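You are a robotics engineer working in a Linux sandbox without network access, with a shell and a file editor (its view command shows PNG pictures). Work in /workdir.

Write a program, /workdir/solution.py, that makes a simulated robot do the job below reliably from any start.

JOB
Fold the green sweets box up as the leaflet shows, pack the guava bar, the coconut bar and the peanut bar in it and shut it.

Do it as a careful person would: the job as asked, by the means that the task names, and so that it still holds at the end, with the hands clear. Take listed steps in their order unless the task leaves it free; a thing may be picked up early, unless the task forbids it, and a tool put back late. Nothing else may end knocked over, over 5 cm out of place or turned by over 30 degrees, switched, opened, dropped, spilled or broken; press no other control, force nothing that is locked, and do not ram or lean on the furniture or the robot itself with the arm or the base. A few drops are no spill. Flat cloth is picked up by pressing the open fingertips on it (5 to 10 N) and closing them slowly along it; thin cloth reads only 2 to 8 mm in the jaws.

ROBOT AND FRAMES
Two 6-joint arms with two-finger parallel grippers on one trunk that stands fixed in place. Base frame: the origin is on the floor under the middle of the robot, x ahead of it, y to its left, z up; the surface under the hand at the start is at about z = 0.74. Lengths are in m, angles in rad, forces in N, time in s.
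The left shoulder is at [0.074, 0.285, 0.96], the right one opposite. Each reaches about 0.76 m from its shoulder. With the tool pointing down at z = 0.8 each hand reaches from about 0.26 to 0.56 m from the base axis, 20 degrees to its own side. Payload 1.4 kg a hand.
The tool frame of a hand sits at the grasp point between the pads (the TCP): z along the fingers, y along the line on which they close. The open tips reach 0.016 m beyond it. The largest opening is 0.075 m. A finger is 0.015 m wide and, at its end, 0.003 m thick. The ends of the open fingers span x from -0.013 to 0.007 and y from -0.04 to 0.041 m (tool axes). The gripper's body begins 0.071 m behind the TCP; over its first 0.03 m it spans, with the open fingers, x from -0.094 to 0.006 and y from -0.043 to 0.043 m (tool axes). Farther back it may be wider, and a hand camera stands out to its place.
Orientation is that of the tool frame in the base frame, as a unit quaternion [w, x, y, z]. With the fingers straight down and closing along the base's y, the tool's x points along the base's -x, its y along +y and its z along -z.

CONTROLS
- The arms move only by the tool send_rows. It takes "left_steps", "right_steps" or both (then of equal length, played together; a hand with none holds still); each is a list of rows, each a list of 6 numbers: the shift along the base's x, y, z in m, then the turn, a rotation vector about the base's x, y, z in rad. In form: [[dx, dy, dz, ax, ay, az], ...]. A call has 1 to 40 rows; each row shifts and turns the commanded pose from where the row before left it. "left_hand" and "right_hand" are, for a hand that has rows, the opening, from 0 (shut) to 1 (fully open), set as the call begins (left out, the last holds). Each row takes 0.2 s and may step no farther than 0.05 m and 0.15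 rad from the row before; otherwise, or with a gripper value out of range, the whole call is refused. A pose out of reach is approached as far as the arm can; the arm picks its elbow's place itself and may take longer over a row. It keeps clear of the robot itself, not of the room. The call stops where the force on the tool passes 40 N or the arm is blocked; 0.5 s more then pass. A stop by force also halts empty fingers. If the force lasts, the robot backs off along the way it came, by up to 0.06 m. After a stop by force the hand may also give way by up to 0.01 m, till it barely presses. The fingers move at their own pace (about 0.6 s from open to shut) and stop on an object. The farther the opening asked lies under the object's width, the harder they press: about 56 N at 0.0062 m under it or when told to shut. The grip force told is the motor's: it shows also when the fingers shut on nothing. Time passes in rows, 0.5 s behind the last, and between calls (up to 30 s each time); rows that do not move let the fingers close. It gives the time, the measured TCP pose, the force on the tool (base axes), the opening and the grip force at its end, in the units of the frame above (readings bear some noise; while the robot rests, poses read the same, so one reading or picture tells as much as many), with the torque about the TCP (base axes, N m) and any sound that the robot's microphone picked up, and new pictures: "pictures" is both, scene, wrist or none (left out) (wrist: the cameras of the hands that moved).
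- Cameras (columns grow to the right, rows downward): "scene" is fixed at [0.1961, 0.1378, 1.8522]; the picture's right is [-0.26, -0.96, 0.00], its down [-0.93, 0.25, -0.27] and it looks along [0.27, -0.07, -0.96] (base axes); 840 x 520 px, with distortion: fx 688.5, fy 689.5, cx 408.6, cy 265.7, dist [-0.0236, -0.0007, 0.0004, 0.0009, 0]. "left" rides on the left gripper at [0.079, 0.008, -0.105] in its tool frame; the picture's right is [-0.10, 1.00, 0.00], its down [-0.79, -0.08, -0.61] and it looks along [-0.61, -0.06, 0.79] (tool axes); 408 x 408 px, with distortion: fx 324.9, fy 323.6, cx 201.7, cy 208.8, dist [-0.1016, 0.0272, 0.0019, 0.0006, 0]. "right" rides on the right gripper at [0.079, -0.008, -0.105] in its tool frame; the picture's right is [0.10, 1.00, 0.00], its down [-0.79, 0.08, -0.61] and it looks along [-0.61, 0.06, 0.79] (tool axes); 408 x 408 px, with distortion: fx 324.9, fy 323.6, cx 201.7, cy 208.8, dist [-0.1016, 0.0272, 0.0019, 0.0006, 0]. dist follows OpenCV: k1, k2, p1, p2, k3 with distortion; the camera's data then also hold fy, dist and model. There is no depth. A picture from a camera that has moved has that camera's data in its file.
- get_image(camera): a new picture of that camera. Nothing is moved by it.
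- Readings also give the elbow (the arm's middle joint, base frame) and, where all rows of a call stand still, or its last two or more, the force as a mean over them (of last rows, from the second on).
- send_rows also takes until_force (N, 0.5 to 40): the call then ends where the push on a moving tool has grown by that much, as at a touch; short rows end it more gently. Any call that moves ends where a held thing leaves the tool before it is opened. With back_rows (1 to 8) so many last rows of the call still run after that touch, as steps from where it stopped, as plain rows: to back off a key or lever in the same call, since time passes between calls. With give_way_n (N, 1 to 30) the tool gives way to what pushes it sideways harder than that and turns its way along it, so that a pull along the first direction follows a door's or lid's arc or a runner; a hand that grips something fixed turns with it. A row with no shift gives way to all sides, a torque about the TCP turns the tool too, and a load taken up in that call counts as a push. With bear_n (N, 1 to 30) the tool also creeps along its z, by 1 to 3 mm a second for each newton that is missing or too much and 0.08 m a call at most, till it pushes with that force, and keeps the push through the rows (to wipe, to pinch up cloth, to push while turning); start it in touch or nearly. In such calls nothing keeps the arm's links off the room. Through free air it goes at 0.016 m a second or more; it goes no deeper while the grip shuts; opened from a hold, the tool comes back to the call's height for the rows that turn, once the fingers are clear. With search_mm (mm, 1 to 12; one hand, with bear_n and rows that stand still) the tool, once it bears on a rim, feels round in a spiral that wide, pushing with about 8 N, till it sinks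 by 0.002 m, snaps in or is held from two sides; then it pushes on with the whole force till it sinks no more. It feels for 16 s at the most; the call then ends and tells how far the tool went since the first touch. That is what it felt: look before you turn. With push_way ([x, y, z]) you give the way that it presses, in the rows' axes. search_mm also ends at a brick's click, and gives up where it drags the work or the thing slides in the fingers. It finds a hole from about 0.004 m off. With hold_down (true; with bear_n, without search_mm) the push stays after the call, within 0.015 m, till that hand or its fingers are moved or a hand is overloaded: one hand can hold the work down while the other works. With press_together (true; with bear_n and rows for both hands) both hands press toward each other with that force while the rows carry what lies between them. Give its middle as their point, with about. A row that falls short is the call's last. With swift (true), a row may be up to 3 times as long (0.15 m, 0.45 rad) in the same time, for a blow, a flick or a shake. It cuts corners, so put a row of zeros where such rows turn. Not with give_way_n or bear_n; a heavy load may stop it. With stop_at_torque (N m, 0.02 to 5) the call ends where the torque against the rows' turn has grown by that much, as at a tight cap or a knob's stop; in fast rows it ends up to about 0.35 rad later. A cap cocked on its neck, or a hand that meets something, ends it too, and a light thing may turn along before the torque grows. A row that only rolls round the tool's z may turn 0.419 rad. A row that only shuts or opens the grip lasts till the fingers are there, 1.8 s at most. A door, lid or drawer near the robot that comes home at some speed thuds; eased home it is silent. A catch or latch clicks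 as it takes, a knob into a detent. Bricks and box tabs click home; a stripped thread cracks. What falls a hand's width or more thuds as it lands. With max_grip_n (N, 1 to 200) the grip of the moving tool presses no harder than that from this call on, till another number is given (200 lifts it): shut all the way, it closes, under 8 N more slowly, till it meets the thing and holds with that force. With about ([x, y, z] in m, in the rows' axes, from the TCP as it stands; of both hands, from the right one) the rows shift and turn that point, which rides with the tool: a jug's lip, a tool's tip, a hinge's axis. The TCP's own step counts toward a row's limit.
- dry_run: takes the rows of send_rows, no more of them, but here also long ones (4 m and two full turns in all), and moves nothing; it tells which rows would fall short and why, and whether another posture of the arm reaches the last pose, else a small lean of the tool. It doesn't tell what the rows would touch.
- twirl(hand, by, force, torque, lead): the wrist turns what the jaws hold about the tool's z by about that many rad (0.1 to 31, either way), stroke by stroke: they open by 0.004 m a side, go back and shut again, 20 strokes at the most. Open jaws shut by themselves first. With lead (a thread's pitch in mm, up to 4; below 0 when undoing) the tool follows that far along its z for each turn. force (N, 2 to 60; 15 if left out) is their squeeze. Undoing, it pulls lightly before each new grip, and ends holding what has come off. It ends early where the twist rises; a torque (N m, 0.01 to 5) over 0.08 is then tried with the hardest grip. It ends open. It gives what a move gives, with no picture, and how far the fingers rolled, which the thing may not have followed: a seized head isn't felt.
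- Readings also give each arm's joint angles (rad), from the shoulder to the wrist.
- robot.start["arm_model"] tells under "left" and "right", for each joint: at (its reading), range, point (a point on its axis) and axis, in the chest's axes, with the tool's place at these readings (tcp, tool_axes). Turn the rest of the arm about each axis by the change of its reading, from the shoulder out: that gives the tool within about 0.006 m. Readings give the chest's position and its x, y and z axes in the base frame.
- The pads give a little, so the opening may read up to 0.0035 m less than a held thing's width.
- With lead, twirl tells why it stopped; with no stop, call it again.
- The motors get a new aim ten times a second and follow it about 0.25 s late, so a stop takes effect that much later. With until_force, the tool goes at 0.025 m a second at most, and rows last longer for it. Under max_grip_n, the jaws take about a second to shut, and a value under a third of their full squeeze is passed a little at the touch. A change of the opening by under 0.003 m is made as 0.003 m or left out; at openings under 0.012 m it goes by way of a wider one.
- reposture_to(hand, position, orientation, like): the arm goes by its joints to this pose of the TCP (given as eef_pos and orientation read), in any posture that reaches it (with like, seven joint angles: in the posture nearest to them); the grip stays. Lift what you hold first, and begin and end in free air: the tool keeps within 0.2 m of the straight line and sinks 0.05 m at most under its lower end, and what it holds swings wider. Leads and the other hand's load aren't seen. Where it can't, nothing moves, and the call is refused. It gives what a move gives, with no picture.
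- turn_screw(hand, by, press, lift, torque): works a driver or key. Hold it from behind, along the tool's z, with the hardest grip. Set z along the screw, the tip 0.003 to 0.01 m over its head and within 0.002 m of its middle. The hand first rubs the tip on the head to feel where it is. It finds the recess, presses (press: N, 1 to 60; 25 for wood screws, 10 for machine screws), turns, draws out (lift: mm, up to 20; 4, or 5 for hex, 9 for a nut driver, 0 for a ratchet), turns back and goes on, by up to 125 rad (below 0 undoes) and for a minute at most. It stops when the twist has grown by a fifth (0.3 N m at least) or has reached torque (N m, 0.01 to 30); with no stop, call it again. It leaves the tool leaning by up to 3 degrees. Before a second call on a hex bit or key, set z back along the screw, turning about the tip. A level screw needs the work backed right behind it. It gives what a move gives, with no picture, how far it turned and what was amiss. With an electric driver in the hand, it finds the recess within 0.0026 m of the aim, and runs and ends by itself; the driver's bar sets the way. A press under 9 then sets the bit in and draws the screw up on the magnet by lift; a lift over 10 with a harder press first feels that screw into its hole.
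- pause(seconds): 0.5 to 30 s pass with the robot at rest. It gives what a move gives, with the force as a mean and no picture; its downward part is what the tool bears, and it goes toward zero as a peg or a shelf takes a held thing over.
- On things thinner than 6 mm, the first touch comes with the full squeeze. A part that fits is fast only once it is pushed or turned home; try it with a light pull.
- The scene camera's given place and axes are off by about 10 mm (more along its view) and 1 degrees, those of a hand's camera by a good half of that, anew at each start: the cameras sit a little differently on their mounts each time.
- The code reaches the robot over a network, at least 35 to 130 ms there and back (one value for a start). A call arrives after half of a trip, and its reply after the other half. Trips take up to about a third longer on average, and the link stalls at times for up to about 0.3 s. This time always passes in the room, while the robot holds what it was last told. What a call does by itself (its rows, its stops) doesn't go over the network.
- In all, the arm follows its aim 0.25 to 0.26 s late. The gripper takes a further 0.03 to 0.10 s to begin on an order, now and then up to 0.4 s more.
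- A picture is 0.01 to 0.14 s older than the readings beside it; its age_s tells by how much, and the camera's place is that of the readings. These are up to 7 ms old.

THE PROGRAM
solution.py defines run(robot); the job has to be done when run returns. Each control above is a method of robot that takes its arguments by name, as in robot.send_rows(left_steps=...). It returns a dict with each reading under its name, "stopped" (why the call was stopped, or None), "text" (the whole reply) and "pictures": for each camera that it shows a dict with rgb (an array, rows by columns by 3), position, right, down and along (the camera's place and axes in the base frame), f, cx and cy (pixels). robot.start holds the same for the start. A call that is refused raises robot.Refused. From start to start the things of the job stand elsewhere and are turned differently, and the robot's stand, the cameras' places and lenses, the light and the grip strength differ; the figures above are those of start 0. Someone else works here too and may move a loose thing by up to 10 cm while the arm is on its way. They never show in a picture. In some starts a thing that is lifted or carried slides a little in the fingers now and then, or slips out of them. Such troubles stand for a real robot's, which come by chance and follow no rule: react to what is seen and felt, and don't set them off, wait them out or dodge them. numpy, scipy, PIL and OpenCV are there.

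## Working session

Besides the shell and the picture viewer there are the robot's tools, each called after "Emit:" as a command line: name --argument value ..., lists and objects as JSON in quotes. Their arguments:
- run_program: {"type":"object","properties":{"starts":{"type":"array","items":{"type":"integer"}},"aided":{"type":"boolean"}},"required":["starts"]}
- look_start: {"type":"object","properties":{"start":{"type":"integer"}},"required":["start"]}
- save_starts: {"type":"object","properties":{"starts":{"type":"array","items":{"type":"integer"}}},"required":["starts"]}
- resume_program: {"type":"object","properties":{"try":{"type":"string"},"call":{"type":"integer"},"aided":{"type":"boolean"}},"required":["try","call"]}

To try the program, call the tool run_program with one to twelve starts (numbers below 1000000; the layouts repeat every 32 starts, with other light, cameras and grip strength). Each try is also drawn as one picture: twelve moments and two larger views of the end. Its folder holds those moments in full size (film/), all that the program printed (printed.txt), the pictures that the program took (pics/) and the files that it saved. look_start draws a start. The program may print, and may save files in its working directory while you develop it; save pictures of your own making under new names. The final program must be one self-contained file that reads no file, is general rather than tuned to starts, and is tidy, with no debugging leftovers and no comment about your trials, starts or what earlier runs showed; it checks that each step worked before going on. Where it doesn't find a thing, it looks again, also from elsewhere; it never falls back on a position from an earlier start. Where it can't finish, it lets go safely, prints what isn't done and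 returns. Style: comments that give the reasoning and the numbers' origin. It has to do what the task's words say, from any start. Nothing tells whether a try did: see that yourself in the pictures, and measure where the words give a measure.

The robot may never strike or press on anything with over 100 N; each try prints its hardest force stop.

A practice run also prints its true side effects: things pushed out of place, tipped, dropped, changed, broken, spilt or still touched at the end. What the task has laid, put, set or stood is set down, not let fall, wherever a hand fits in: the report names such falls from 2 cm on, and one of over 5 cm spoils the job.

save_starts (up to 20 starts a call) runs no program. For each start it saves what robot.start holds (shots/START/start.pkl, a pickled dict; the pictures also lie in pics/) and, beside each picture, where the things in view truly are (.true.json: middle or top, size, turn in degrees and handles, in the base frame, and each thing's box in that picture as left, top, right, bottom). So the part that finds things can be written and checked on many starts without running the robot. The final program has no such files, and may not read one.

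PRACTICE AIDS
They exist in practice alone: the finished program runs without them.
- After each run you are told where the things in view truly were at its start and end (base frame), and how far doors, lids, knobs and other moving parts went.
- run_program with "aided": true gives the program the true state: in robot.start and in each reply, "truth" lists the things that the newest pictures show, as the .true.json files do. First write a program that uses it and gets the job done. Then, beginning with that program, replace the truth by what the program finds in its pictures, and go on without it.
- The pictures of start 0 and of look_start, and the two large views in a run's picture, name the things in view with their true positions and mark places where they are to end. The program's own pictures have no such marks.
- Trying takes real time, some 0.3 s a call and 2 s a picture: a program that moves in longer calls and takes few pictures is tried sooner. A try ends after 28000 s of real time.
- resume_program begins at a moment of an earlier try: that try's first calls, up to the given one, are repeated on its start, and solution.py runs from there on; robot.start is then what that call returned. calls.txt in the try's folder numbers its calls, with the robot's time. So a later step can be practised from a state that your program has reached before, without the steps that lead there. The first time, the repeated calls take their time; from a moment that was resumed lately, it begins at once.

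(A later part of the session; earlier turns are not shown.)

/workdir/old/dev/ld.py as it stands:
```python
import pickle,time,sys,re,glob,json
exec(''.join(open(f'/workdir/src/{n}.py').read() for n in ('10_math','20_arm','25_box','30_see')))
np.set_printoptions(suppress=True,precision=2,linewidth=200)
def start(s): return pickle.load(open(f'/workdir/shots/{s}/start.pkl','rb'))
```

```bash
cd /workdir; cat dev/xp.py
```

```text
import pickle, time
np.set_printoptions(suppress=True,precision=1,linewidth=200)
CAL={17:{'left': [[-0.00199, 0.00347, 0.00966, -0.00053, -0.00562, 0.00351], [-0.00639, -0.01762, 0.00164, -0.02271, -0.00391, 0.02237], [-0.0, 0.00152, 0.00112, 0.0152, 0.00798, -0.0]], 'right': [[0.00343, 0.00224, -0.00776, 0.00439, 0.0055, -0.00245], [0.00751, -0.02182, 0.00795, -0.03875, 0.02392, -0.01006], [-0.0, 0.00126, 0.00085, 0.01179, 0.0071, 0.0]]}}
CAL[15]={'left': [[0.00307, -0.00193, 0.00551, 0.00195, -0.00199, -0.00017], [-0.02595, -0.01773, 0.00622, -0.01842, -0.02099, 0.03461], [-0.0, 0.00171, 8e-05, 0.01587, 0.00846, 0.0]], 'right': [[-0.00686, -0.00245, 0.00265, 0.00121, 0.00501, -0.00306], [0.02453, -0.02658, 0.01492, -0.06748, 0.03598, -0.00296], [0.0, 0.0014, -0.0008, 0.01266, 0.00374, -0.0]]}
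FRAME={15:([0.458,-0.019,-160.0],[0.467,-0.014,-158.74]),17:([.395,-.019,-77],[.4,-.0199,-76.76])}
START=15
def seen(t):
    a,b=map(np.array,FRAME[START]); d=b[2]-a[2]
    return vec(*(b[:2]+rot_z(d)[:2,:2]@(vec(*t['centre'][:2])-a[:2])),t['yaw']+d)
SHORT={'front wall':'F','back wall':'B','lid':'L','tuck flap':'T','right outer wall':'RO','right wall top':'RT','right inner wall':'RI','left outer wall':'LO','left wall top':'LT','left inner wall':'LI','right front ear':'RFE','left front ear':'LFE','right back ear':'RBE','left back ear':'LBE','right lid wing':'RW','left lid wing':'LW'}
def angles(r): return {SHORT[t['name'][17:]]:t['now'] for t in r.get('truth',[]) if 'now' in t}
RESUME=None
class X(Rig):
    def __init__(s,robot):
        start=START
        now=robot.start; S0=pickle.load(open(f'/workdir/shots/{start}/start.pkl','rb'))
        s.robot=robot; s.left,s.right=s.arms=[Arm(h,S0) for h in HANDS]; s.reply=now; s.n=0; s.log=[]
        if RESUME:
            old=pickle.load(open(f'/workdir/runs/{RESUME[0]}/log.pkl','rb')); s.log=[{k:v for k,v in r.items() if k!='pictures'} for r in old[:RESUME[1]]]; s.n=RESUME[1]; r=s.log[-1]
            for a in s.arms:
                a.read(now); a.command=r['cmd'][a.name]; a.goal=r['goal'][a.name]; a.push=r.get('push',{}).get(a.name,np.zeros(6))
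        for a in s.arms: a.mount,a.offset,a.sag=map(np.array,CAL[start][a.name])
        s.box=None; s.upd({'truth':__import__('json').load(open(f'/workdir/shots/{start}/pics/000_scene.true.json'))['things']})
        for r in s.log: s.upd(r)
    def take(s,r):
        s.n+=1; r['cmd']={a.name:a.command.copy() for a in s.arms}; r['goal']={a.name:a.goal.copy() for a in s.arms}; r['push']={a.name:a.push.copy() for a in s.arms}; s.log.append(r); return Rig.take(s,r)
    def upd(s,r):
        for t in r.get('truth',[]):
            if t['name']=='green sweets box': s.box=seen(t); s.tilt=t['tilt']
    def P(s,x,y,z,R,F=(0,0,0)): 
        B=rot_z(s.box[2]); return vec(s.box[0],s.box[1],TABLE)+B@vec(x,y,z)*MM, B@R, (vec(*F).reshape(-1,3)@B.T).ravel()
    def loc(s,p): return rot_z(s.box[2]).T@(p-vec(s.box[0],s.box[1],TABLE))/MM
    def say(s,tag,a=None,upd=False):
        A={k:round(v) for k,v in angles(s.reply).items() if abs(v)>.7}
        b=[(t['centre'],t['yaw'],t['tilt']) for t in s.reply.get('truth',[]) if t['name']=='green sweets box']
        snd=[l for l in s.reply['text'].split('\n') if 'sound' in l or 'click' in l or 'hear' in l]
        print(s.n,tag,*([s.loc(a.pose()[0]),'g',s.loc(a.pose(a.goal)[0]),'F',rot_z(s.box[2]).T@a.force] if a else []),A,*(b[0] if b else []),*snd)
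        if upd: s.upd(s.reply)
    def save(s): pickle.dump(s.log,open('log.pkl','wb'))
def tool(yaw=0,pitch=0,roll=0):
    """body side of the fin toward yaw; pitch>0: fingers point toward the body side; roll>0: fingers point to the left of it"""
    return rot_z(yaw)@rot_x(roll)@rot_y(-pitch)@DOWN
def run(robot):
    x=X(robot)
    try: exp(x)
    finally: x.save()
def say(s,tag,a=None,upd=False):
    A=' '.join(f'{k}{v:.0f}' for k,v in sorted(angles(s.reply).items()) if abs(v)>1.5)
    b=[t for t in s.reply.get('truth',[]) if t['name']=='green sweets box']; bs=''
    if b:
        d=s.loc(vec(*seen(b[0])[:2],b[0]['centre'][2]))-[0,0,1.2]; dy=wrap(seen(b[0])[2]-s.box[2])
        if np.abs(d).max()>1.4 or abs(dy)>0.5 or b[0]['tilt']: bs='BOX %.0f %.0f %.0f y%.0f t%s'%(*d,dy,b[0]['tilt'])
    snd=[l for l in s.reply['text'].split('\n') if 'sound' in l or 'click' in l or 'hear' in l]
    f=lambda v:','.join('%.0f'%u for u in v)
    print(s.n,tag,*([f(s.loc(a.pose()[0])),'g',f(s.loc(a.pose(a.goal)[0])),'F',f(rot_z(s.box[2]).T@a.force)] if a else []),A,bs,*snd)
    if upd: s.upd(s.reply)
X.say=say
def both(s,l,r,step=.005,**k):
    g={s.left:s.path(s.left,l,step),s.right:s.path(s.right,r,step)}
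    return s.play(g,**k)
X.both=both

def hand(body,lx=0,ly=0): return turn(np.radians([-ly,lx,0]))@rot_z(body)@DOWN
def mir(Rm): return np.diag([-1.,1,1])@Rm@np.diag([1.,-1,1])
def go(s,a,*ps,step=35,tag=None,opening=None,**k):
    ok=s.move(a,*[s.P(*p) for p in ps],step=step*MM,opening=None if opening is None else opening*MM,pictures=k.pop('pictures','wrist' if tag else None),**k)
    if tag: s.say(tag,a)
    return ok
X.go=go
def hold(s,a,X_,Y,H,F=18,z=3):
    s.go(a,(X_,Y,z+25,H)); s.go(a,(X_,Y,z-2,H),(X_,Y,z-2,H,(0,0,-F)),step=6); a.held=(X_,Y,z-2,H,F)
def lift_off(s,a,up=25):
    X_,Y,z,H,F=a.held; s.go(a,(X_,Y,z,H),(X_,Y,z+up,H),step=10,ramp=6)
X.hold=hold; X.lift_off=lift_off
def flat_lift(x,a,hinge,out,Lw,H,tmax,N=9,tag='lift'):
    o=x.left if a is x.right else x.right
    hinge,out=vec(*hinge,0),vec(*out,0)
    def at(t,N=N,down=0,gap=0,dz=0):
        c,s=np.cos(np.radians(t)),np.sin(np.radians(t)); d=out*c+UP*s
        return x.P(*(hinge+d*Lw+out*(2+gap)+UP*dz),H,-N*d-down*UP)
    x.move(a,at(0,0,0,4,25)); x.move(a,at(0,0,0,3,4),at(0,0,3,3,0),step=.005)
    hp=o.held
    g={o:x.path(o,[x.P(*hp[:4],out*N*.5-hp[4]*UP)],.005,.5),a:x.path(a,[at(0,N,3)],.005,.8)}
    x.play(g); x.say(tag+' pre',a)
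    x.move(a,*[at(t,N,max(0,3-t/4)) for t in [1,2,3,4.5,6,8,10,12,15,*range(18,tmax+1,4)]],step=.04,pictures='wrist'); x.say(tag+' up',a)
    g={o:x.path(o,[x.P(*hp[:4],-hp[4]*UP)],.005),a:x.path(a,[at(tmax,0),at(tmax,0,0,25,5)],.02)}
    x.play(g,pictures='wrist'); x.say(tag+' off',a)
X.flat_lift=flat_lift
def two(s,ls,rs,step=5,tag=None,ramp=4,**k):
    g={s.left:s.path(s.left,[s.P(*p) for p in ls],step*MM,ramp) or [(s.left.goal,s.left.push)],s.right:s.path(s.right,[s.P(*p) for p in rs],step*MM,ramp) or [(s.right.goal,s.right.push)]}
    ok=s.play(g,pictures='wrist' if tag else None,**k)
    if tag: s.say(tag,s.left); print('    R',s.loc(s.right.pose()[0]).round(),'g',s.loc(s.right.pose(s.right.goal)[0]).round())
    return ok
X.two=two

def pry(x,a,edge,out,body,top=40,pitch=0,F=28,grip=14,tag='pry'):
    edge,out=vec(*edge,0),vec(*out,0); ax=cross(out,UP)
    heel=edge-out*70+UP*3
    H0=turn(out*np.radians(pitch))@hand(body)
    def at(t,dz=0,F=0,share=.75):
        T=turn(ax*np.radians(t)); p=heel+T@out*37.5+UP*dz
        f=-F*UP; return (*p,T@H0,np.r_[f,cross(-(T@out)*.0375*(2*share-1),f)])
    x.go(a,at(-2.3,30),opening=75)
    x.go(a,at(-2.3,6),step=8); x.settle(a)
    x.go(a,at(-2.3,-1),at(-2.3,-1,F),step=6)
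    x.go(a,at(-2.3,-1,F),opening=60,max_grip_n=grip,wait=7); w=a.width
    x.go(a,at(-2.3,-1,F,1),at(5,-1,F,1.1),*[at(t,-1,F,1.1) for t in np.linspace(5,top,4)[1:]],step=5,tag=tag+' top'); print('   w',w,a.width)
    x.go(a,at(top,-1,F*.5,1),opening=75,max_grip_n=200,wait=1)
    x.go(a,at(top,0),at(top*.7,15),at(0,60),step=15,ramp=7,tag=tag+' off')
def drag(x,to,N=7,mu=.45):
    L,R=x.left,x.right; b0=x.box.copy(); d=vec(*to)-b0; d[2]=wrap(d[2])
    u=rot_z(-(b0[2]+d[2]/2))@vec(0,1,0)
    n=max(2,int(np.ceil((np.linalg.norm(d[:2])+abs(d[2])*.002)/.012)))
    poses={}
    for a in x.arms:
        loc=vec(0,.025,.002)+u*.105*a.side; H=rot_x(-20*a.side)@rot_z(-10*a.side)@DOWN
        pts=[vec(*(b0+d*t)[:2],TABLE)+rot_z(b0[2]+d[2]*t)@loc for t in np.linspace(0,1,n+1)]
        fs=[unit(g)*mu*N-N*UP for g in np.gradient(np.array(pts),axis=0)]
        poses[a]=([(pts[0]+UP*.03,H)],[(pts[0],H),(pts[0],H,-N*UP)],[(p,H,f) for p,f in zip(pts,fs)]+[(pts[-1],H,fs[-1]),(pts[-1],H,-N*UP)],[(pts[-1],H),(pts[-1]+UP*.06,H)])
    for i,step in enumerate((.035,.006,.02,.02)):
        x.play({a:x.path(a,poses[a][i],step) for a in x.arms},{a:0 for a in x.arms},pictures='wrist' if i==3 else None)
    x.upd(x.reply); print(x.n,'drag',np.round(x.box*[1000,1000,1]),'want',to)
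def side_of(x,s): return (x.right,x.left) if s>0 else (x.left,x.right)
def M(s,X_,Y,Z,H,F=(0,0,0)):
    """a pose of the right side, mirrored if s<0"""
    return (X_,Y,Z,H,F) if s>0 else (-X_,Y,Z,mir(H),np.r_[-F[0],F[1],F[2]] if len(F)==3 else np.array(F)*[-1,1,1,1,-1,-1])
def look(x,tag,l=(-170,-90,190),r=(170,-90,190)):
    x.two([(*l,hand(60,-15,-15))],[(*r,hand(120,15,-15))],step=35)
    x.take(x.robot.send_rows(left_steps=[[0]*6],right_steps=[[0]*6],pictures='both')); x.say(tag); x.upd(x.reply)
EARS={'front ear':((-35,30,10,-10),(0,30,10,-10),(45,30,15,-5),(90,32,15,0),(120,35,12,0),(165,35,10,0)),
      'back ear':((-35,70,38,0),(0,65,38,0),(30,50,36,-5),(60,35,33,-12),(90,22,25,-20),(120,18,10,-22),(165,18,0,-25))}
def ear(x,s,name,U,top=158):
    a=side_of(x,s)[0]; K=np.array(EARS[name],float); sg=-1 if name=='front ear' else 1
    def at(t,off=5,f=0,dz=0,r=38):
        A={**U,(name,1):t}; H=hand(*[np.interp(t,K[:,0],K[:,i]) for i in (1,2,3)])
        return M(s,*(on_panel((name,1),79.8+r,sg*(56.6+24),A,off)+UP*dz),H,fold(A)[name,1][0]@UP*f)
    p=at(-25,12,0,0,75)
    x.go(a,(p[0]+s*20,p[1],110,p[3]),p,at(-25,12),step=25,opening=0)
    x.go(a,*[at(t,f=1.5) for t in (-15,0,20,45,70,90)],step=10,tag=name+' 90')
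    x.go(a,*[at(t,f=1.5) for t in (110,130,145,top)],step=10,wait=15,tag=name+' top')
    x.go(a,at(140,f=1),at(115),at(90,8),at(60,10),at(45,10,0,0,70),step=15,tag=name+' rel')
    p=at(45,10,0,0,70); x.go(a,(p[0]+s*50,p[1],90,p[3]))
def pinch_front(x,s,F=14):
    """the hand of side s holds the front wall"""
    a=side_of(x,s)[0]; HR=hand(180,45,0)
    x.go(a,M(s,150,-60,130,HR),M(s,90,-60,92,HR),opening=45); x.go(a,M(s,40,-58,42,HR),step=15); x.settle(a)
    x.go(a,M(s,40,-57,42,HR),opening=0,wait=3); x.go(a,M(s,40,-57,42,HR,(0,0,-F)),tag='pinch'); x.upd(x.reply)
def unpinch(x,s):
    a=side_of(x,s)[0]; HR=hand(180,45,0)
    x.go(a,M(s,40,-57,42,HR),ramp=7); x.go(a,M(s,40,-57,42,HR),opening=40,wait=2); x.go(a,M(s,90,-57,92,HR),M(s,150,-57,130,HR))
def side_up(x,s):
    a=side_of(x,s)[0]
    x.go(a,M(s,240,-8,50,hand(90,45,-10)),opening=0); x.go(a,M(s,228,-8,7,hand(90,48,-10)),step=15)
    x.go(a,M(s,222,-8,3,hand(90,48,-10)),M(s,203,-8,3,hand(90,48,-10)),step=4,tag='under')
    def at(o,t,i,lx,ly,off=2,r=49,f=1.2):
        A={('outer',1):o,('top',1):t,('inner',1):i}
        return M(s,*on_panel(('inner',1),152.9+r,-8,A,off),hand(90,lx,ly),fold(A)['inner',1][0]@UP*f)
    x.go(a,at(5,3,18,48,-10,10),at(20,5,20,48,-12,5),step=8)
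    x.go(a,at(40,5,20,48,-15),at(60,5,20,42,-20),at(80,5,20,35,-25),at(90,5,22,28,-26,r=46),step=14,tag='up')
    x.go(a,at(90,15,40,15,-28,r=45,f=3),at(90,20,60,0,-28,r=45,f=3),step=10,tag='over')
HP=hand(180,45,-4)
def grab(x,s):
    a=side_of(x,s)[0]
    x.go(a,M(s,150,-62,130,HP),M(s,90,-62,92,HP),opening=45); x.go(a,M(s,40,-61,42,HP),step=15); x.settle(a)
    x.go(a,M(s,40,-59.5,42,HP),opening=0,wait=3,tag='pinch'); x.upd(x.reply)
def carry(x,s,to,z=46):
    a=side_of(x,s)[0]; b0=x.box.copy(); d=vec(*to)-b0; ps=[]
    for t in np.linspace(0,1,4):
        x.box=b0+d*t; ps.append(x.P(*M(s,40,-59.5,z,HP)))
    x.move(a,*ps,step=.015)
def side_lift(x,s):
    a,o=side_of(x,s); Y=-8
    def at(O,t,i,lx,ly,d=20,f=1.2,dz=0):
        A={('outer',1):O,('top',1):t,('inner',1):i}; g=np.radians(max(0,106-lx-O-t-i))
        return M(s,*(on_panel(('inner',1),214.6-d*np.cos(g),Y,A,2+d*np.sin(g))+UP*dz),hand(90,lx,ly),fold(A)['inner',1][0]@UP*f)
    x.go(a,M(s,255,Y,60,hand(90,45,-10)),M(s,235,Y,8,hand(90,48,-10)),opening=0)
    x.go(o,M(-s,40,-59.5,42+24,HP),step=10,tag='lifted')
    x.go(a,M(s,200,Y,4,hand(90,48,-10)),step=7,tag='under')
    x.go(o,M(-s,40,-59.5,42,HP),M(-s,40,-59.5,42,HP,(0,0,-12)),step=8,tag='down')
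    x.go(a,at(12,2,5,48,-10),at(25,4,10,48,-12),step=8,tag='25')
    x.go(a,at(40,5,14,48,-15),at(60,5,16,42,-20),at(80,5,18,35,-23),at(90,5,22,28,-24),step=14,tag='up')
    x.go(a,at(90,15,40,15,-24,f=3),at(90,20,60,0,-24,f=3),step=10,tag='over')
def ear_pose(s,b=90,e=72,lean=-45,up=0,F=0):
    A={'back':b,('back ear',-1):e}; H=rot_x(b-90)@rot_z(e-90)@hand(90,0,lean)
    p=on_panel(('back ear',-1),-79.8-38,56.6+27,A,-1.5)-H[:,2]*up
    return M(-s,*p,H,(0,0,-F))
def roll(x,s):
    a=side_of(x,s)[0]
    def rl(t,i,xo,lx,f=3,r=43):
        A={('outer',1):90,('top',1):t,('inner',1):i}; p=on_panel(('inner',1),152.9+r,-8,A,0); w=max(xo-p[0],12)
        return M(s,xo-w/2,p[1],p[2],hand(90,lx,-28),fold(A)['inner',1][0]@UP*f*[0,0,1]),w
    p,w=rl(60,20,98,5); x.go(a,p,rl(62,40,98,3)[0],opening=w,step=8,tag=f'open w{w:.0f}')
    for t,i,xo in ((64,58,98),(66,72,95)):
        p,w=rl(t,i,xo,3); x.go(a,p,opening=w,step=8,tag=f'roll{t+i} w{w:.0f}')
    H=hand(90,0,-28)
    x.go(a,M(s,73,-6,28,H),M(s,73,-3,10,H),opening=36,step=6,tag='low')
    x.go(a,M(s,79,-3,10,H),opening=0,wait=4,tag='squeeze'); print(a.width)
    x.go(a,M(s,80,-3,10,H),opening=35,wait=2)
    x.go(a,M(s,80,-42,90,H),step=15,tag='out'); x.upd(x.reply)
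    H=hand(10,28,-8)
    x.go(a,M(s,68,-12,80,H),opening=0,step=12)
    x.go(a,M(s,68,-12,65,H),M(s,68,-12,65,H,(0,0,-10)),step=6,wait=1,tag='seat')
    x.go(a,M(s,68,-12,66,H),M(s,90,-12,110,H),step=15,tag='off')
def side_raise(x,s,holder):
    a,o=side_of(x,s); Y=-8
    def at(O,t,i,lx,ly,d=20,f=1.2,dz=0):
        A={('outer',1):O,('top',1):t,('inner',1):i}; g=np.radians(max(0,106-lx-O-t-i))
        return M(s,*(on_panel(('inner',1),214.6-d*np.cos(g),Y,A,2+d*np.sin(g))+UP*dz),hand(90,lx,ly),fold(A)['inner',1][0]@UP*f)
    x.go(a,M(s,255,Y,60,hand(90,45,-10)),M(s,235,Y,8,hand(90,48,-10)),opening=0)
    x.go(o,holder(0,0),holder(1,0),step=10,tag='lifted')
    x.go(a,M(s,200,Y,4,hand(90,48,-10)),step=7,tag='under')
    x.go(o,holder(0,0),holder(0,12),step=8,tag='down'); x.upd(x.reply)
    x.go(a,at(12,4,4,48,-10),at(25,8,8,48,-12),step=8)
    x.go(a,at(40,10,8,48,-15),at(60,10,8,42,-20),at(80,10,8,35,-25),at(90,10,8,28,-30),step=14,tag='up')
    x.go(a,at(90,35,10,18,-33,f=3),at(90,60,16,5,-30,f=3),step=10,tag='over')

def pack(x,name,level,bars):
    b=bars[name]; a=x.left if b[1]>x.box[1] else x.right; s=-a.side
    plane=np.degrees(np.arctan2(b[1]-.3*a.side,b[0]-.06)); yaw=plane+(b[2]-plane+90)%180-90
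    H=rot_z(yaw)@hand(0,-15,0); p=vec(b[0],b[1],TABLE+.004)
    x.move(a,(a.pose(a.goal)[0]*[1,1,0]+UP*.90,a.pose(a.goal)[1]),(p+UP*.14,H),(p+UP*.04,H),opening=.068); x.settle(a)
    x.move(a,(p,H),step=.012); x.move(a,(p,H),opening=0,max_grip_n=6,wait=8); print(name,a.width,x.reply[a.name+'_grip_force'])
    x.move(a,(p+UP*.13,H),step=.02)
    H=hand(180,15,0); z=3+17*level+4
    x.go(a,M(s,0,-4,115,H),step=25); x.settle(a); x.go(a,M(s,0,2,z+12,H),step=15); x.settle(a); x.go(a,M(s,0,2,z-1,H),step=5,tag='set'); print(a.width)
    x.go(a,M(s,0,2,z-1,H),opening=54,wait=3); x.go(a,M(s,0,-4,110,H),M(s,150,-30,150,H),step=25,max_grip_n=200)
def side_keys(s):
    Y=-8
    def at(O,t,i,lx,ly,w=0,r=None,f=1.2,d=25):
        A={('outer',1):O,('top',1):t,('inner',1):i}; g=np.radians(max(0,106-lx-O-t-i)); H=hand(90,lx,ly)
        p=on_panel(('inner',1),152.9+(r or 61.7-d*np.cos(g)),Y,A,2+d*np.sin(g))+H[:,1]*np.sign(H[0,1])*w/2
        F=fold(A)['inner',1][0]@UP*f
        return M(s,*p,H,F if F[0]<0 else F*[0,0,1])
    return [(0,8,[at(12,4,4,48,-10),at(25,8,8,48,-12)]),(0,14,[at(40,10,8,48,-15),at(56,10,8,42,-20)]),
      (58,12,[at(60,10,8,42,-20,58)]),
      (58,12,[at(78,10,8,35,-25,58),at(90,12,8,28,-30,58,f=2),at(90,38,10,18,-33,58,f=3.5)]),
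      (58,9,[at(90,62,14,8,-30,58,38,3.5),at(90,66,36,4,-28,58,41,3)]),
      (50,8,[at(90,70,55,2,-28,50,45,3)]),(42,8,[at(90,78,64,0,-28,42,50,2)])]
def side(x,s,holder):
    a,o=side_of(x,s); Y=-8
    x.go(a,M(s,255,Y,60,hand(90,45,-10)),M(s,235,Y,8,hand(90,48,-10)),opening=0)
    x.go(o,holder(0,0),holder(1,0),step=10)
    x.go(a,M(s,200,Y,4,hand(90,48,-10)),step=7)
    x.go(o,holder(0,0),holder(0,12),step=8,tag='down'); x.upd(x.reply)
    for w,step,ps in side_keys(s): x.go(a,*ps,opening=w,step=step,tag=f'w{w}')
    H=hand(90,0,-28)
    x.go(a,M(s,72,-3,10,H),opening=36,step=6,tag='low')
    x.go(a,M(s,79,-3,10,H),opening=0,wait=4,tag='squeeze'); print(a.width)
    x.go(a,M(s,80,-3,10,H),opening=35,wait=2)
    x.go(a,M(s,80,-42,90,H),step=15,tag='out'); x.upd(x.reply)
    H=hand(90,48,-27)
    x.go(a,M(s,69,-15,82,H),opening=0,step=15)
    x.go(a,M(s,69,-15,66,H),M(s,69,-15,66,H,(0,0,-10)),step=6,wait=1,tag='seat')
    x.go(a,M(s,69,-15,67,H),M(s,90,-30,110,H),step=15,tag='off')
def wing_keys(s,h=52):
    def at(w,W,r=40,off=3,f=0,lid=0,yaw=0):
        A={'back':90,'lid':lid,('wing',1):w}; H=rot_z(yaw)@hand(0,50,0); ey=rot_z(yaw)@vec(0,1,0)
        p=on_panel(('wing',1),72.1+r,119.4+h,A,off)+ey*W/2
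        return M(s,*p,H,fold(A)['wing',1][0]@UP*f)
    def sq(W,dx=40,lid=-2):
        A={'back':90,'lid':lid}; return M(s,*(on_panel('lid',72.1-dx,119.4+h,A,2)-vec(0,W/2,0)),hand(0,50,0))
    return at,sq
def vee(lid,T,W,beta,r=36,lx=22,off=1):
    """front fingertip on the tuck"""
    A={'back':90,'lid':lid,'tuck':T}; H=rot_x(beta)@hand(180,lx,0); ey=rot_x(beta)@vec(0,1,0)
    return (*(on_panel('tuck',0,229.1+r,A,off)+ey*W/2),H)
def lidtip(lid,W,beta,d=36,lx=22,off=1,f=0):
    A={'back':90,'lid':lid}; H=rot_x(beta)@hand(180,lx,0); ey=rot_x(beta)@vec(0,1,0)
    return (*(on_panel('lid',0,229.1-d,A,off)-ey*W/2),H,fold(A)['lid'][0]@UP*f)
def wing(x,s,W=58,end=13):
    a=side_of(x,s)[0]; at,sq=wing_keys(s)
    p=at(0,W,70,18,lid=-4,yaw=15); x.go(a,(s*175,0,130,p[3]),(s*165,p[1]-10,110,p[3]),at(0,W,44,14,lid=-4,yaw=15),opening=W,step=25); x.settle(a)
    x.go(a,at(0,W,44,lid=-2,yaw=15),at(20,W,44,f=1.5,lid=10,yaw=15),at(45,W,40,f=2,lid=11,yaw=10),step=10,tag='w45')
    x.go(a,at(70,W,37,f=2.5,lid=6,yaw=3),at(90,W,35,f=2.5,lid=0),at(110,W,35,f=2.5,lid=-3),at(125,W,36,f=2.5,lid=-4),step=10,tag='w125')
    x.go(a,sq(30),opening=30,step=10,wait=1)
    x.go(a,sq(end),opening=end,step=10,wait=4,tag='sq'); print(a.width,x.reply[a.name+'_grip_force'])
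    x.go(a,sq(28),opening=28,step=10,wait=1)
    x.go(a,sq(28,10),sq(28,-20),step=8,tag='rel')
    x.go(a,(s*170,50,130,p[3]),(s*175,0,130,p[3]),tag='away')
H0=hand(180,45,0)
def front_pinch(x,s,X_=10,F=12):
    a=side_of(x,s)[0]
    x.go(a,M(s,X_+120,-62,135,H0),M(s,X_+50,-60,92,H0),opening=45); x.go(a,M(s,X_,-58,42,H0),step=15); x.settle(a)
    x.go(a,M(s,X_,-57,42,H0),opening=0,wait=3); x.go(a,M(s,X_,-57,42,H0,(0,0,-F)),tag='pinch'); x.upd(x.reply)
def front_unpinch(x,s,X_=10):
    a=side_of(x,s)[0]
    x.go(a,M(s,X_,-57,42,H0),ramp=7); x.go(a,M(s,X_,-57,42,H0),opening=30,wait=2); x.go(a,M(s,X_+50,-60,92,H0),M(s,X_+120,-62,135,H0),M(s,200,-60,160,hand(120,25,-10)),tag='free'); x.upd(x.reply)

def shut(x,s=1):
    a=side_of(x,s)[0]
    def v(l,T,W,b,r=38,f=0,dz=0):
        p=vee(l,T,W,b,r); A={'back':90,'lid':l,'tuck':T}
        return M(s,p[0],p[1],p[2]+dz,p[3],fold(A)['tuck'][0]@UP*f)
    p=v(0,40,60,15,40,dz=25)
    x.go(a,(s*170,0,200,p[3]),(s*120,p[1],p[2],p[3]),p,opening=60,step=25); x.settle(a)
    x.go(a,v(0,45,60,12,40),v(8,65,60,10,40,2),step=8,tag='t65')
    x.go(a,v(15,82,60,8,38,3),v(22,98,60,5,36,3),step=8,tag='t98')
    x.go(a,v(30,113,44,5,34,2),opening=44,step=8,tag='t113')
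    x.go(a,v(32,113,40,5,34),opening=40,step=8,tag='vee'); print(a.width,x.reply[a.name+'_grip_force'])
    x.go(a,v(42,113,40,11,34),v(52,113,40,20,34),step=8,tag='l52')
    x.go(a,v(60,113,40,27,34),v(67,113,40,33,34),step=6,tag='l67')
    def t(l,W,b,f=2): return M(s,*lidtip(l,W,b,f=f))
    x.go(a,t(69,50,20),opening=50,step=6,tag='open')
    x.go(a,t(78,60,8),opening=60,step=6,tag='l78')
    x.go(a,t(90,60,0),t(90,60,0,8),step=6,tag='home')
    x.go(a,t(90,60,0,0),t(84,60,0,0),t(70,60,0,0),step=4,tag='up')
    x.go(a,(s*40,-60,140,p[3]),(s*200,-60,160,hand(90+s*30,s*15,-15)),tag='away')
    x.take(x.robot.pause(seconds=10)); x.take(x.robot.send_rows(left_steps=[[0]*6],right_steps=[[0]*6],pictures='both')); x.say('end')
```

```bash
cd /workdir; for f in e8 e9 e10 e15 e18 e20 wrap ld mont; do echo "#### $f"; cat dev/$f.py; done
```

```text
#### e8
def exp(x):
    L,R=x.left,x.right
    W=(.39,.02,-183)
    drag(x,W); drag(x,W)
    x.go(R,(0,254,80,hand(180)),opening=75)
    pry(x,L,(35,-119.4),(0,-1),180,top=38,pitch=-12,tag='front'); x.upd(x.reply)
    pry(x,R,(0,286.3),(0,1),180,top=38,tag='tuck')
    x.go(L,(30,-135,50,hand(180,0,-45)),opening=0)
    x.go(R,(0,35,60,hand(180,0,35)),opening=0,tag='ready'); x.upd(x.reply)
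    x.hold(R,0,35,hand(180,0,35),F=20)
    H=lambda l:hand(180,0,l)
    x.go(L,(30,-132,8,H(-45)),step=15); x.go(L,(30,-130,1.5,H(-45)),(30,-100,1.5,H(-45)),step=6,tag='under')
    def sw(t,r=45,lean=-45):
        n=fold({'front':t})['front'][0]@UP
        return (*on_panel('front',30,-56.6-r,{'front':t},2),H(lean),n*(3 if t<170 else 10))
    x.go(L,*[sw(t) for t in (20,35,50,70,90)],step=10,tag='f90')
    x.go(L,*[sw(t,42) for t in (110,130,150,165)],sw(175,35,-52),step=10,tag='f175')
    x.lift_off(R,40); x.say('off',R)
#### e9
RESUME=('025_start15',38)
def exp(x):
    L,R=x.left,x.right
    H=lambda l:hand(180,0,l)
    x.go(R,(0,200,70,H(40)),(0,305,40,H(52)),tag='R'); x.upd(x.reply)
    x.go(R,(0,296,8,H(52)),step=15); x.go(R,(0,290,3,H(52)),(0,273,3,H(52)),step=4,tag='under')
    def tk(t,lid,tuck,lean=52):
        A={'back':t,'lid':lid,'tuck':tuck}; n=fold(A)['back'][0]@UP
        off=np.interp(t+lid+tuck,[19,60],[11,2])
        return (*on_panel('tuck',0,272,A,off),H(lean),n*1)
    def sw(t,r,lean,x_=0,f=None,lid=0):
        A={'back':t,'lid':lid}; n=fold(A)['back'][0]@UP
        return (*on_panel('lid' if r>63 else 'back',x_,56.6+r,A,2),H(lean),n*(f or 220/r))
    x.go(R,tk(3,3,20),tk(10,8,22),tk(20,12,22),step=10,tag='b20')
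    x.go(R,tk(30,14,22),tk(45,15,22),step=20,tag='b45')
    x.go(R,tk(60,15,22),tk(75,15,22),step=20,tag='b75')
    x.go(R,sw(80,160,52,lid=13),sw(85,100,52,lid=10),sw(90,50,50),step=15,tag='b90')
    x.go(R,sw(105,50,45),sw(120,50,40),sw(133,50,30,f=6),step=10,tag='b133')
    x.go(L,(30,-35,35,H(-52)),(30,-65,52,H(-55)),(30,-130,55,H(-55)),(30,-200,70,H(-45)),step=15,tag='Lout')
    x.go(R,sw(145,50,20,f=9),step=10,tag='b145')
    x.go(R,sw(155,50,15,f=13),step=10,tag='b155')
    x.go(R,sw(163,50,15,f=16),step=10,tag='b163')
    x.take(x.robot.pause(seconds=5))
    x.go(R,sw(150,55,25,f=1),sw(130,55,35,f=.1),sw(100,55,45,f=.1),sw(70,75,55,f=.1),step=15,tag='rel')
    x.go(L,(0,-160,200,hand(180,0,-20)),tag='look')
    x.take(x.robot.send_rows(left_steps=[[0]*6],pictures='both')); x.say('end')
#### e10
RESUME=('027_start15',46)
def exp(x):
    L,R=x.left,x.right
    H=lambda l:hand(180,0,l)
    def sw(t,r,lean,f=0):
        A={'back':t}; return (*on_panel('back',0,56.6+r,A,2),H(lean),fold(A)['back'][0]@UP*f)
    x.go(L,(30,-22,8,H(-47),L.push[:3]@rot_z(x.box[2])),step=8)
    x.go(R,sw(140,52,25,10),sw(150,52,20,15),step=8,wait=25,tag='press')
    x.go(R,sw(140,52,25,5),sw(125,52,35,1),sw(100,52,45),sw(70,52,58),step=12,tag='rel')
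    x.go(R,(0,180,90,H(50)),(0,260,150,H(20)))
    def fw(t,r=42,f=0):
        A={'front':t}; return (*on_panel('front',30,-56.6-r,A,2),H(-47),fold(A)['front'][0]@UP*f)
    x.go(L,fw(145,f=4),fw(120),fw(95),fw(70),(30,-110,80,H(-40)),step=12,tag='Lrel'); x.upd(x.reply)
    x.go(L,(30,-57,110,hand(180)),opening=35); x.go(L,(30,-57,40,hand(180)),step=15); x.settle(L)
    x.go(L,(30,-57,40,hand(180)),opening=0,wait=3,tag='pinch'); x.upd(x.reply)
    b0=x.box.copy(); d=vec(.39,-.035,-112)-b0; d[2]=wrap(d[2]); ps=[]
    for t in np.linspace(0,1,8):
        x.box=b0+d*t; ps.append(x.P(30,-57,44,hand(180)))
    x.move(R,(vec(.33,-.40,.95),DOWN))
    x.move(L,*ps,x.P(30,-57,40,hand(180)),step=.015); x.go(L,(30,-57,40,hand(180)),opening=35,wait=2)
    x.go(L,(30,-57,110,hand(180)),tag='carried'); x.upd(x.reply); print(x.box*[1000,1000,1])
    x.move(L,(vec(.33,.25,.95),DOWN))
    HR=hand(180,45,0)
    x.go(R,(150,-57,130,HR),(90,-57,92,HR),opening=35); x.go(R,(40,-57,42,HR),step=15); x.settle(R)
    x.go(R,(40,-57,42,HR),opening=0,wait=3,tag='pinchR')
    b0=x.box.copy(); d=vec(.39,-.035,-90)-b0; ps=[]
    for t in np.linspace(0,1,4):
        x.box=b0+d*t; ps.append(x.P(40,-57,45,HR))
    x.move(R,*ps,x.P(40,-57,42,HR),step=.015); x.go(R,(40,-57,42,HR),opening=35,wait=2)
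    x.go(R,(90,-57,92,HR),(150,-57,130,HR))
    look(x,'C'); print(x.box*[1000,1000,1])

    U={'front':88,'back':88}
    x.hold(L,-125,-8,hand(30,-30,-12),F=18)
    ear(x,1,'front ear',U); ear(x,1,'back ear',U)
    x.lift_off(L,60); look(x,'ears')
#### e15
RESUME=('033_start15',94)
def exp(x):
    L,R=x.left,x.right
    x.box=vec(.42,-.02,-90)
    x.go(L,M(-1,40,-59.5,42,HP),step=8); x.go(L,M(-1,40,-59.5,42,HP),opening=40,wait=2); x.go(L,M(-1,90,-59,92,HP),M(-1,150,-59,130,HP),tag='off'); x.upd(x.reply)
    x.hold(R,*M(-1,-125,-8,3,hand(30,-30,-15))[:2],mir(hand(30,-30,-15)),F=18)
    U={'front':86,'back':72}
    ear(x,-1,'front ear',U); ear(x,-1,'back ear',U)
    H=hand(30,0,-28)
    x.go(L,(-100,-100,110,H),(-45,-95,50,H)); x.go(L,(-45,-52,42,H),step=8,tag='nudge'); x.go(L,(-45,-90,50,H),(-100,-100,110,H),tag='nudged'); x.upd(x.reply)
    x.go(L,ear_pose(-1,72,up=70),opening=45); x.go(L,ear_pose(-1,72),step=12); x.settle(L)
    x.go(L,ear_pose(-1,72),opening=0,max_grip_n=20,wait=5,tag='pinch')
    x.go(L,ear_pose(-1,90),ear_pose(-1,90,F=12),step=5,tag='pressed')
    x.go(L,ear_pose(-1,90,F=12),opening=0,max_grip_n=200,wait=2)
    x.lift_off(R,50)
    def holder(up,F):
        p=ear_pose(-1,90,F=F); return (p[0],p[1],p[2]+26*up,rot_x(-10*up)@p[3],p[4])
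    side_raise(x,1,holder); roll(x,1)
#### e18
RESUME=('038_start15',154)
def exp(x):
    L,R=x.left,x.right
    side(x,-1,lambda up,F:(28,-57,42+20*up,HP,(0,0,-F)))
    x.go(R,(28,-57,42,HP),ramp=7); x.go(R,(28,-57,42,HP),opening=30,wait=2); x.go(R,(78,-60,92,HP),(150,-60,140,HP),tag='free'); x.upd(x.reply)
    x.go(L,(-170,-40,150,hand(0,-15,0)))
    import json
    bars={t['name']:seen(t) for t in json.load(open('/workdir/shots/15/pics/000_scene.true.json'))['things'] if t['name'].endswith('bar')}
    for i,n in enumerate(('guava bar','coconut bar','peanut bar')): pack(x,n,i,bars)
    look(x,'packed')
#### e20
RESUME=('041_start15',234)
def exp(x):
    L,R=x.left,x.right
    front_pinch(x,-1); wing(x,1); front_unpinch(x,-1)
    x.go(R,(190,-50,160,hand(90,30,-10)))
    front_pinch(x,1); wing(x,-1); front_unpinch(x,1)
    x.go(L,(-220,-110,170,hand(60,-15,-15)),tag='done')
    shut(x)
#### wrap


# ================================================================ development wrapper
import pickle, time, zlib, traceback
np.set_printoptions(suppress=True,precision=1,linewidth=200)
def _pack(r):
    r=dict(r); r['pictures']={k:{**p,'rgb':cv2.imencode('.png',p['rgb'])[1]} for k,p in (r.get('pictures') or {}).items() if k!='scene'}; return r
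def _unpack(r):
    r=dict(r); r['pictures']={k:{**p,'rgb':cv2.imdecode(p['rgb'],1)} for k,p in r['pictures'].items()}; return r
class EndOfLog(BaseException): pass
class Tap:
    """Logs every call; replays the first calls of an earlier log."""
    def __init__(s,robot,old=None):
        s.robot=robot; s.old=old or []; s.log=[s.old[0] if old else _pack(robot.start)]; s.start=_unpack(s.log[0])
        s.Refused=robot.Refused if robot else KeyboardInterrupt; s.A={}; s.T={}; s.note(s.start); s.warned=0
    @property
    def n(s): return len(s.log)-1
    @property
    def live(s): return len(s.log)>=len(s.old) or not s.robot
    def note(s,r):
        s.last=r
        for t in r.get('truth',[]):
            if 'now' in t and t['name'][17:] in LONG: s.A[LONG[t['name'][17:]]]=t['now']
            elif 'centre' in t: s.T[t['name']]=t
    def send_rows(s,**k):
        if len(s.log)<len(s.old):
            r=s.old[len(s.log)]
            same=all(key in r['call'] and (np.shape(v)==np.shape(r['call'][key])) and (isinstance(v,str) or np.allclose(v,r['call'][key],atol=1e-3)) for key,v in k.items())
            if not same and s.warned<3: s.warned+=1; print('REPLAY DIFFERS at',len(s.log))
            if 'pictures' in k and not r['pictures']: raise EndOfLog()
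        elif not s.robot: raise EndOfLog()
        else:
            r=_pack(s.robot.send_rows(**k)); r['call']=k
            if r['stopped'] or 'short by' in r['text']: print(len(s.log),'STOP',[l[:170] for l in r['text'].split('\n') if 'short by' in l or 'stopped in' in l])
            if r.get('heard'): print(len(s.log),'heard',r['heard'])
        s.log.append(r); r=_unpack(r); s.note(r); return r
LONG={'front wall':'front','back wall':'back','lid':'lid','tuck flap':'tuck'}
for s_,n_ in ((1,'right'),(-1,'left')):
    LONG|={f'{n_} outer wall':('outer',s_),f'{n_} wall top':('top',s_),f'{n_} inner wall':('inner',s_),f'{n_} front ear':('front ear',s_),f'{n_} back ear':('back ear',s_),f'{n_} lid wing':('wing',s_)}
def short(k): return k[0].upper() if isinstance(k,str) else ('R' if k[1]>0 else 'L')+''.join(w[0] for w in k[0].split()).upper()
def fmt(A,lim=2.5): return ' '.join(f'{short(k)}{A[k]:.0f}' for k in CREASES if abs(A.get(k,0))>lim)
def true_spot(tap,name='green sweets box'):
    t=tap.T.get(name); return None if t is None else vec(t['centre'][0]*1000,t['centre'][1]*1000,t['yaw'])
_run=run
def run(robot):
    global TAP
    old=pickle.load(open(f'/workdir/runs/{RESUME[0]}/log.pkl','rb'))[:RESUME[1]+1] if RESUME else None
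    TAP=Tap(robot,old)
    try: _run(TAP)
    except EndOfLog: print('end of log')
    except Exception: traceback.print_exc(limit=-4,file=__import__('sys').stdout)
    finally:
        if robot: pickle.dump(TAP.log,open('log.pkl','wb')); print('calls',TAP.n,'t',TAP.last['t'])
#### ld
import pickle,time,sys,re,glob,json,os
exec(''.join(open(f).read() for f in sorted(glob.glob('/workdir/src/[1-8]*.py'))))
np.set_printoptions(suppress=True,precision=1,linewidth=200)
def start(s): return pickle.load(open(f'/workdir/shots/{s}/start.pkl','rb'))
LONG={'front wall':'front','back wall':'back','lid':'lid','tuck flap':'tuck'}
for s_,n_ in ((1,'right'),(-1,'left')):
    LONG|={f'{n_} outer wall':('outer',s_),f'{n_} wall top':('top',s_),f'{n_} inner wall':('inner',s_),f'{n_} front ear':('front ear',s_),f'{n_} back ear':('back ear',s_),f'{n_} lid wing':('wing',s_)}
def short(k): return k[0].upper() if isinstance(k,str) else ('R' if k[1]>0 else 'L')+''.join(w[0] for w in k[0].split()).upper()
def true_angles(r): return {LONG[t['name'][17:]]:t['now'] for t in r.get('truth',[]) if 'now' in t}
def true_spot(r,name='green sweets box'):
    for t in r.get('truth',[]):
        if t['name']==name: return vec(t['centre'][0]*1000,t['centre'][1]*1000,t['yaw'])
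def fmt(A,lim=1.5): return ' '.join(f'{short(k)}{v:.0f}' for k,v in A.items() if abs(v)>lim)
def overlay(view,box,camera=None,zoom=2,reach=3):
    camera=camera or view.camera
    im=cv2.resize(view.picture['rgb'][...,::-1],None,fx=zoom,fy=zoom,interpolation=cv2.INTER_CUBIC).copy()
    pts,out,panel,sc,miss=match_borders(view,view.tints,camera,box,reach)
    for p,m in zip(view.project(pts,camera),miss):
        cv2.circle(im,tuple(np.rint((p+.5)*zoom-.5).astype(int)),1,(255,255,0) if abs(m)<1.5 else (0,0,255),-1)
    return im
def sheet(ims,cols,out='/workdir/v/m.png'):
    ims=list(ims); ims+=[np.zeros_like(ims[0])]*(-len(ims)%cols)
    cv2.imwrite(out,np.vstack([np.hstack(ims[i:i+cols]) for i in range(0,len(ims),cols)]))
def load(run):
    """arms, and (call, View) of every picture of a logged run"""
    log=pickle.load(open(glob.glob(f'/workdir/runs/{run}*/log.pkl')[0],'rb')); arms=[Arm(h,log[0]) for h in ('left','right')]; V=[]
    for i,r in enumerate(log[1:],1):
        for a in arms:
            a.read(r); p=r['pictures'].get(a.name)
            if p: V.append((i,View(a,{**p,'rgb':cv2.imdecode(p['rgb'],1)})))
    for a in arms: a.table_colour=table_colour([v for i,v in V if v.arm is a][:4])
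    return log,arms,V
def truths(log):
    T={}
    for r in log:
        for t in r.get('truth',[]):
            if 'centre' in t and 'yaw' in t and 'now' not in t: T[t['name']]=vec(t['centre'][0]*1000,t['centre'][1]*1000,t['yaw'])
    return T
def bar_overlay(v,b,size=110,zoom=3):
    c=v.project(b.place); ims=[]
    for src in (v.picture['rgb'][...,::-1].copy(),cv2.cvtColor(((verdict(v,b.name).prod(2)+1)*127).astype(np.uint8),cv2.COLOR_GRAY2BGR)):
        im=cv2.warpAffine(src,np.array([[zoom,0,(size/2-c[0])*zoom],[0,zoom,(size/2-c[1])*zoom]]),(size*zoom,)*2,flags=cv2.INTER_CUBIC)
        for z,col in ((1,(255,0,0)),(-1,(0,200,0))):
            p=v.project((np.array([[1,1,z],[1,-1,z],[-1,-1,z],[-1,1,z]])*BAR/2)@b.axes.T+b.place)
            cv2.polylines(im,[np.rint((p-c+size/2)*zoom).astype(np.int32)],True,col,1)
        ims.append(im)
    return np.hstack(ims)
#### mont
import sys,cv2,numpy as np,os
def mont(files,out,cols=4,w=408):
    ims=[]
    for f in files:
        im=cv2.imread(f); s=w/im.shape[1]; im=cv2.resize(im,None,fx=s,fy=s,interpolation=cv2.INTER_AREA if s<1 else cv2.INTER_CUBIC)
        cv2.putText(im,os.path.basename(f)[:-4],(4,14),0,.45,(0,0,255),1); ims.append(im)
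    rows=[]
    for i in range(0,len(ims),cols):
        r=ims[i:i+cols]; h=max(a.shape[0] for a in r)
        r=[cv2.copyMakeBorder(a,0,h-a.shape[0],0,w-a.shape[1],0) for a in r]+[np.zeros((h,w,3),np.uint8)]*(cols-len(r))
        rows.append(np.hstack(r))
    cv2.imwrite(out,np.vstack(rows))
if __name__=='__main__': mont(sys.argv[3:],'/workdir/v/m.png',int(sys.argv[1]),int(sys.argv[2]))
```

View /workdir/start0/pics/000_scene.png

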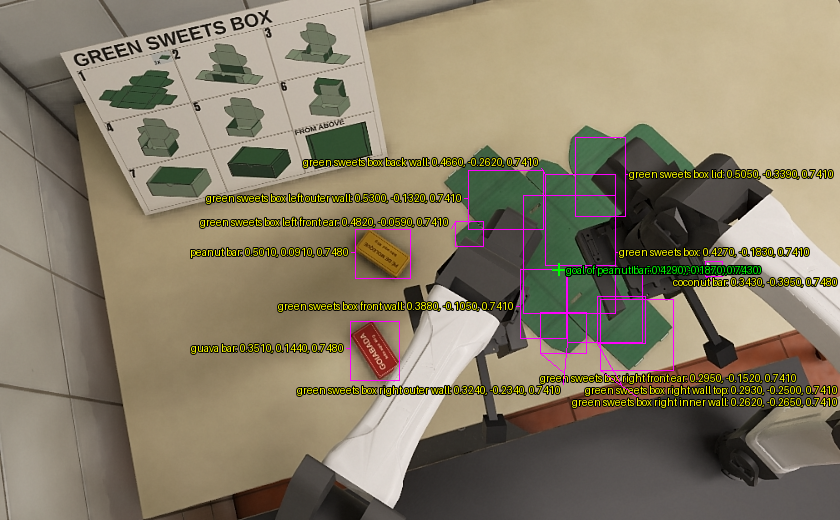

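```bash
cd /workdir; cat dev/lay.py dev/t2.py dev/t3.py; ls v runs | head -120; cat runs/046_start33/printed.txt | head -20
```

```text
exec(open('/workdir/dev/ld.py').read())
ims=[]
def px(p): return np.rint(np.c_[(560-p[:,1])*.3,(820-p[:,0])*.3]).astype(np.int32)
for s in range(32):
    T=json.load(open(f'shots/{s}/pics/000_scene.true.json'))['things']; im=np.full((230,340,3),235,np.uint8)
    for g in range(0,900,100): cv2.line(im,*map(tuple,px(np.array([[g,-600],[g,600]]))),(200,200,200)); 
    for g in range(-500,600,100): cv2.line(im,*map(tuple,px(np.array([[0,g],[900,g]]))),(200,200,200) if g else (120,120,120))
    for t in T:
        if t['name']=='green sweets box':
            b=Box(t['centre'][0]*1000,t['centre'][1]*1000,t['yaw'])
            for n in NAMES: cv2.fillPoly(im,[px(PANELS[n][3]@b.axes.T+b.place)],(80,160,60))
            cv2.putText(im,f'{s}: {b.spot.round()}',(3,14),0,.45,(0,0,0))
        elif t['name'].endswith(' bar'):
            c=np.array([[42.5,21,0],[-42.5,21,0],[-42.5,-21,0],[42.5,-21,0]])@rot_z(t['yaw']).T+vec(*t['centre'])*1000
            cv2.fillPoly(im,[px(c)],{'g':(0,0,200),'p':(0,190,220),'c':(200,150,0)}[t['name'][0]])
    cv2.rectangle(im,(0,0),(339,229),(0,0,0)); ims.append(im)
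sheet(ims,6)
exec(open('/workdir/dev/ld.py').read())
for run in sys.argv[1:]:
    log,arms,V=load(run); views=[v for i,v in V]; t0=time.time()
    box=search_box(views[:8],Box(0,0,0),range(0,360,4)); t1=time.time()
    S=[Sighting(v,box) for v in views]; t2=time.time()
    tips={a:find_fingertips([v for v in views if v.arm is a]) for a in arms}
    spots,agree=calibrate(arms,[(box.spot,[s for s in S if s.good])],tips); t3=time.time()
    print(run,''.join(s.view.arm.name[0] if s.good else '.' for s in S),spots,agree,truths(log)['green sweets box'],'%.1f %.1f %.1f'%(t1-t0,t2-t1,t3-t2))
    for a in arms: print('  ',a.errors[0,:3],np.degrees(a.errors[0,3:]),np.degrees(a.errors[1]),a.errors[2]*1e3)
    box=Box(*spots[0])
sheet([overlay(v,box,zoom=1) for v in views[:20]],5)
exec(open('/workdir/dev/ld.py').read())
ims=[]
for run in sys.argv[1:]:
    log,arms,V=load(run); views=[v for i,v in V]
    box=search_box(views[:8],Box(0,0,0),range(0,360,4))
    S=[Sighting(v,box) for v in views]
    tips={a:find_fingertips([v for v in views if v.arm is a]) for a in arms}
    spots,agree=calibrate(arms,[(box.spot,[s for s in S if s.good])],tips); T=truths(log)
    print(spots[0]-T['green sweets box'])
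    tab=from_above(views[:8],[verdict(v,'table') for v in views[:8]])
    for n in BARS:
        t0=time.time(); b=search_bar(views[:8],n,np.ones(tab.shape,bool)); print(n,b.spot,T[n+' bar'],'%.1f'%(time.time()-t0))
        out=[]
        for v in views:
            f,q,k=fit_bar(v,b); o=f'{v.arm.name[0]}{f.spot-b.spot}{q:.2f}/{k}'
            if k>=3 and o not in out: out.append(o); n!='coconut' and len(out)<6 and ims.append(bar_overlay(v,f,zoom=2))
        print('   ',*out)
    #ims.append(cv2.resize(((tab+1)*127).astype(np.uint8)[::-1,::-1],None,fx=2,fy=2))
sheet(ims,3)
runs:
003_start17
004_start15
004_start17
004_start30
005_start17
006_start17
007_start17
008_start17
009_start17
010_start17
011_start17
012_start17
013_start17
014_start17
015_start17
016_start17
017_start17
018_start17
019_start17
020_start17
021_start17
022_start17
023_start17
024_start17
025_start15
026_start15
027_start15
028_start15
029_start15
030_start15
031_start15
032_start15
033_start15
034_start15
035_start15
036_start15
037_start15
038_start15
039_start15
040_start15
041_start15
042_start15
043_start15
044_start15
045_start15
046_start33
046_start46

v:
a.png
avg.npy
half.npy
leaf.png
m.png
m0.png
m1.png
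m2.png
m3.png
r0.png
views.pkl
views2.pkl
[ 400. -132.  -84.] [ 397. -125.  -85.]
calls 14 t 46.1
```

```bash
cd /workdir; python dev/lay.py; ls -la v/m.png
```

```text
-rw-r--r-- 1 agent agent 347450 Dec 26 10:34 v/m.png
```

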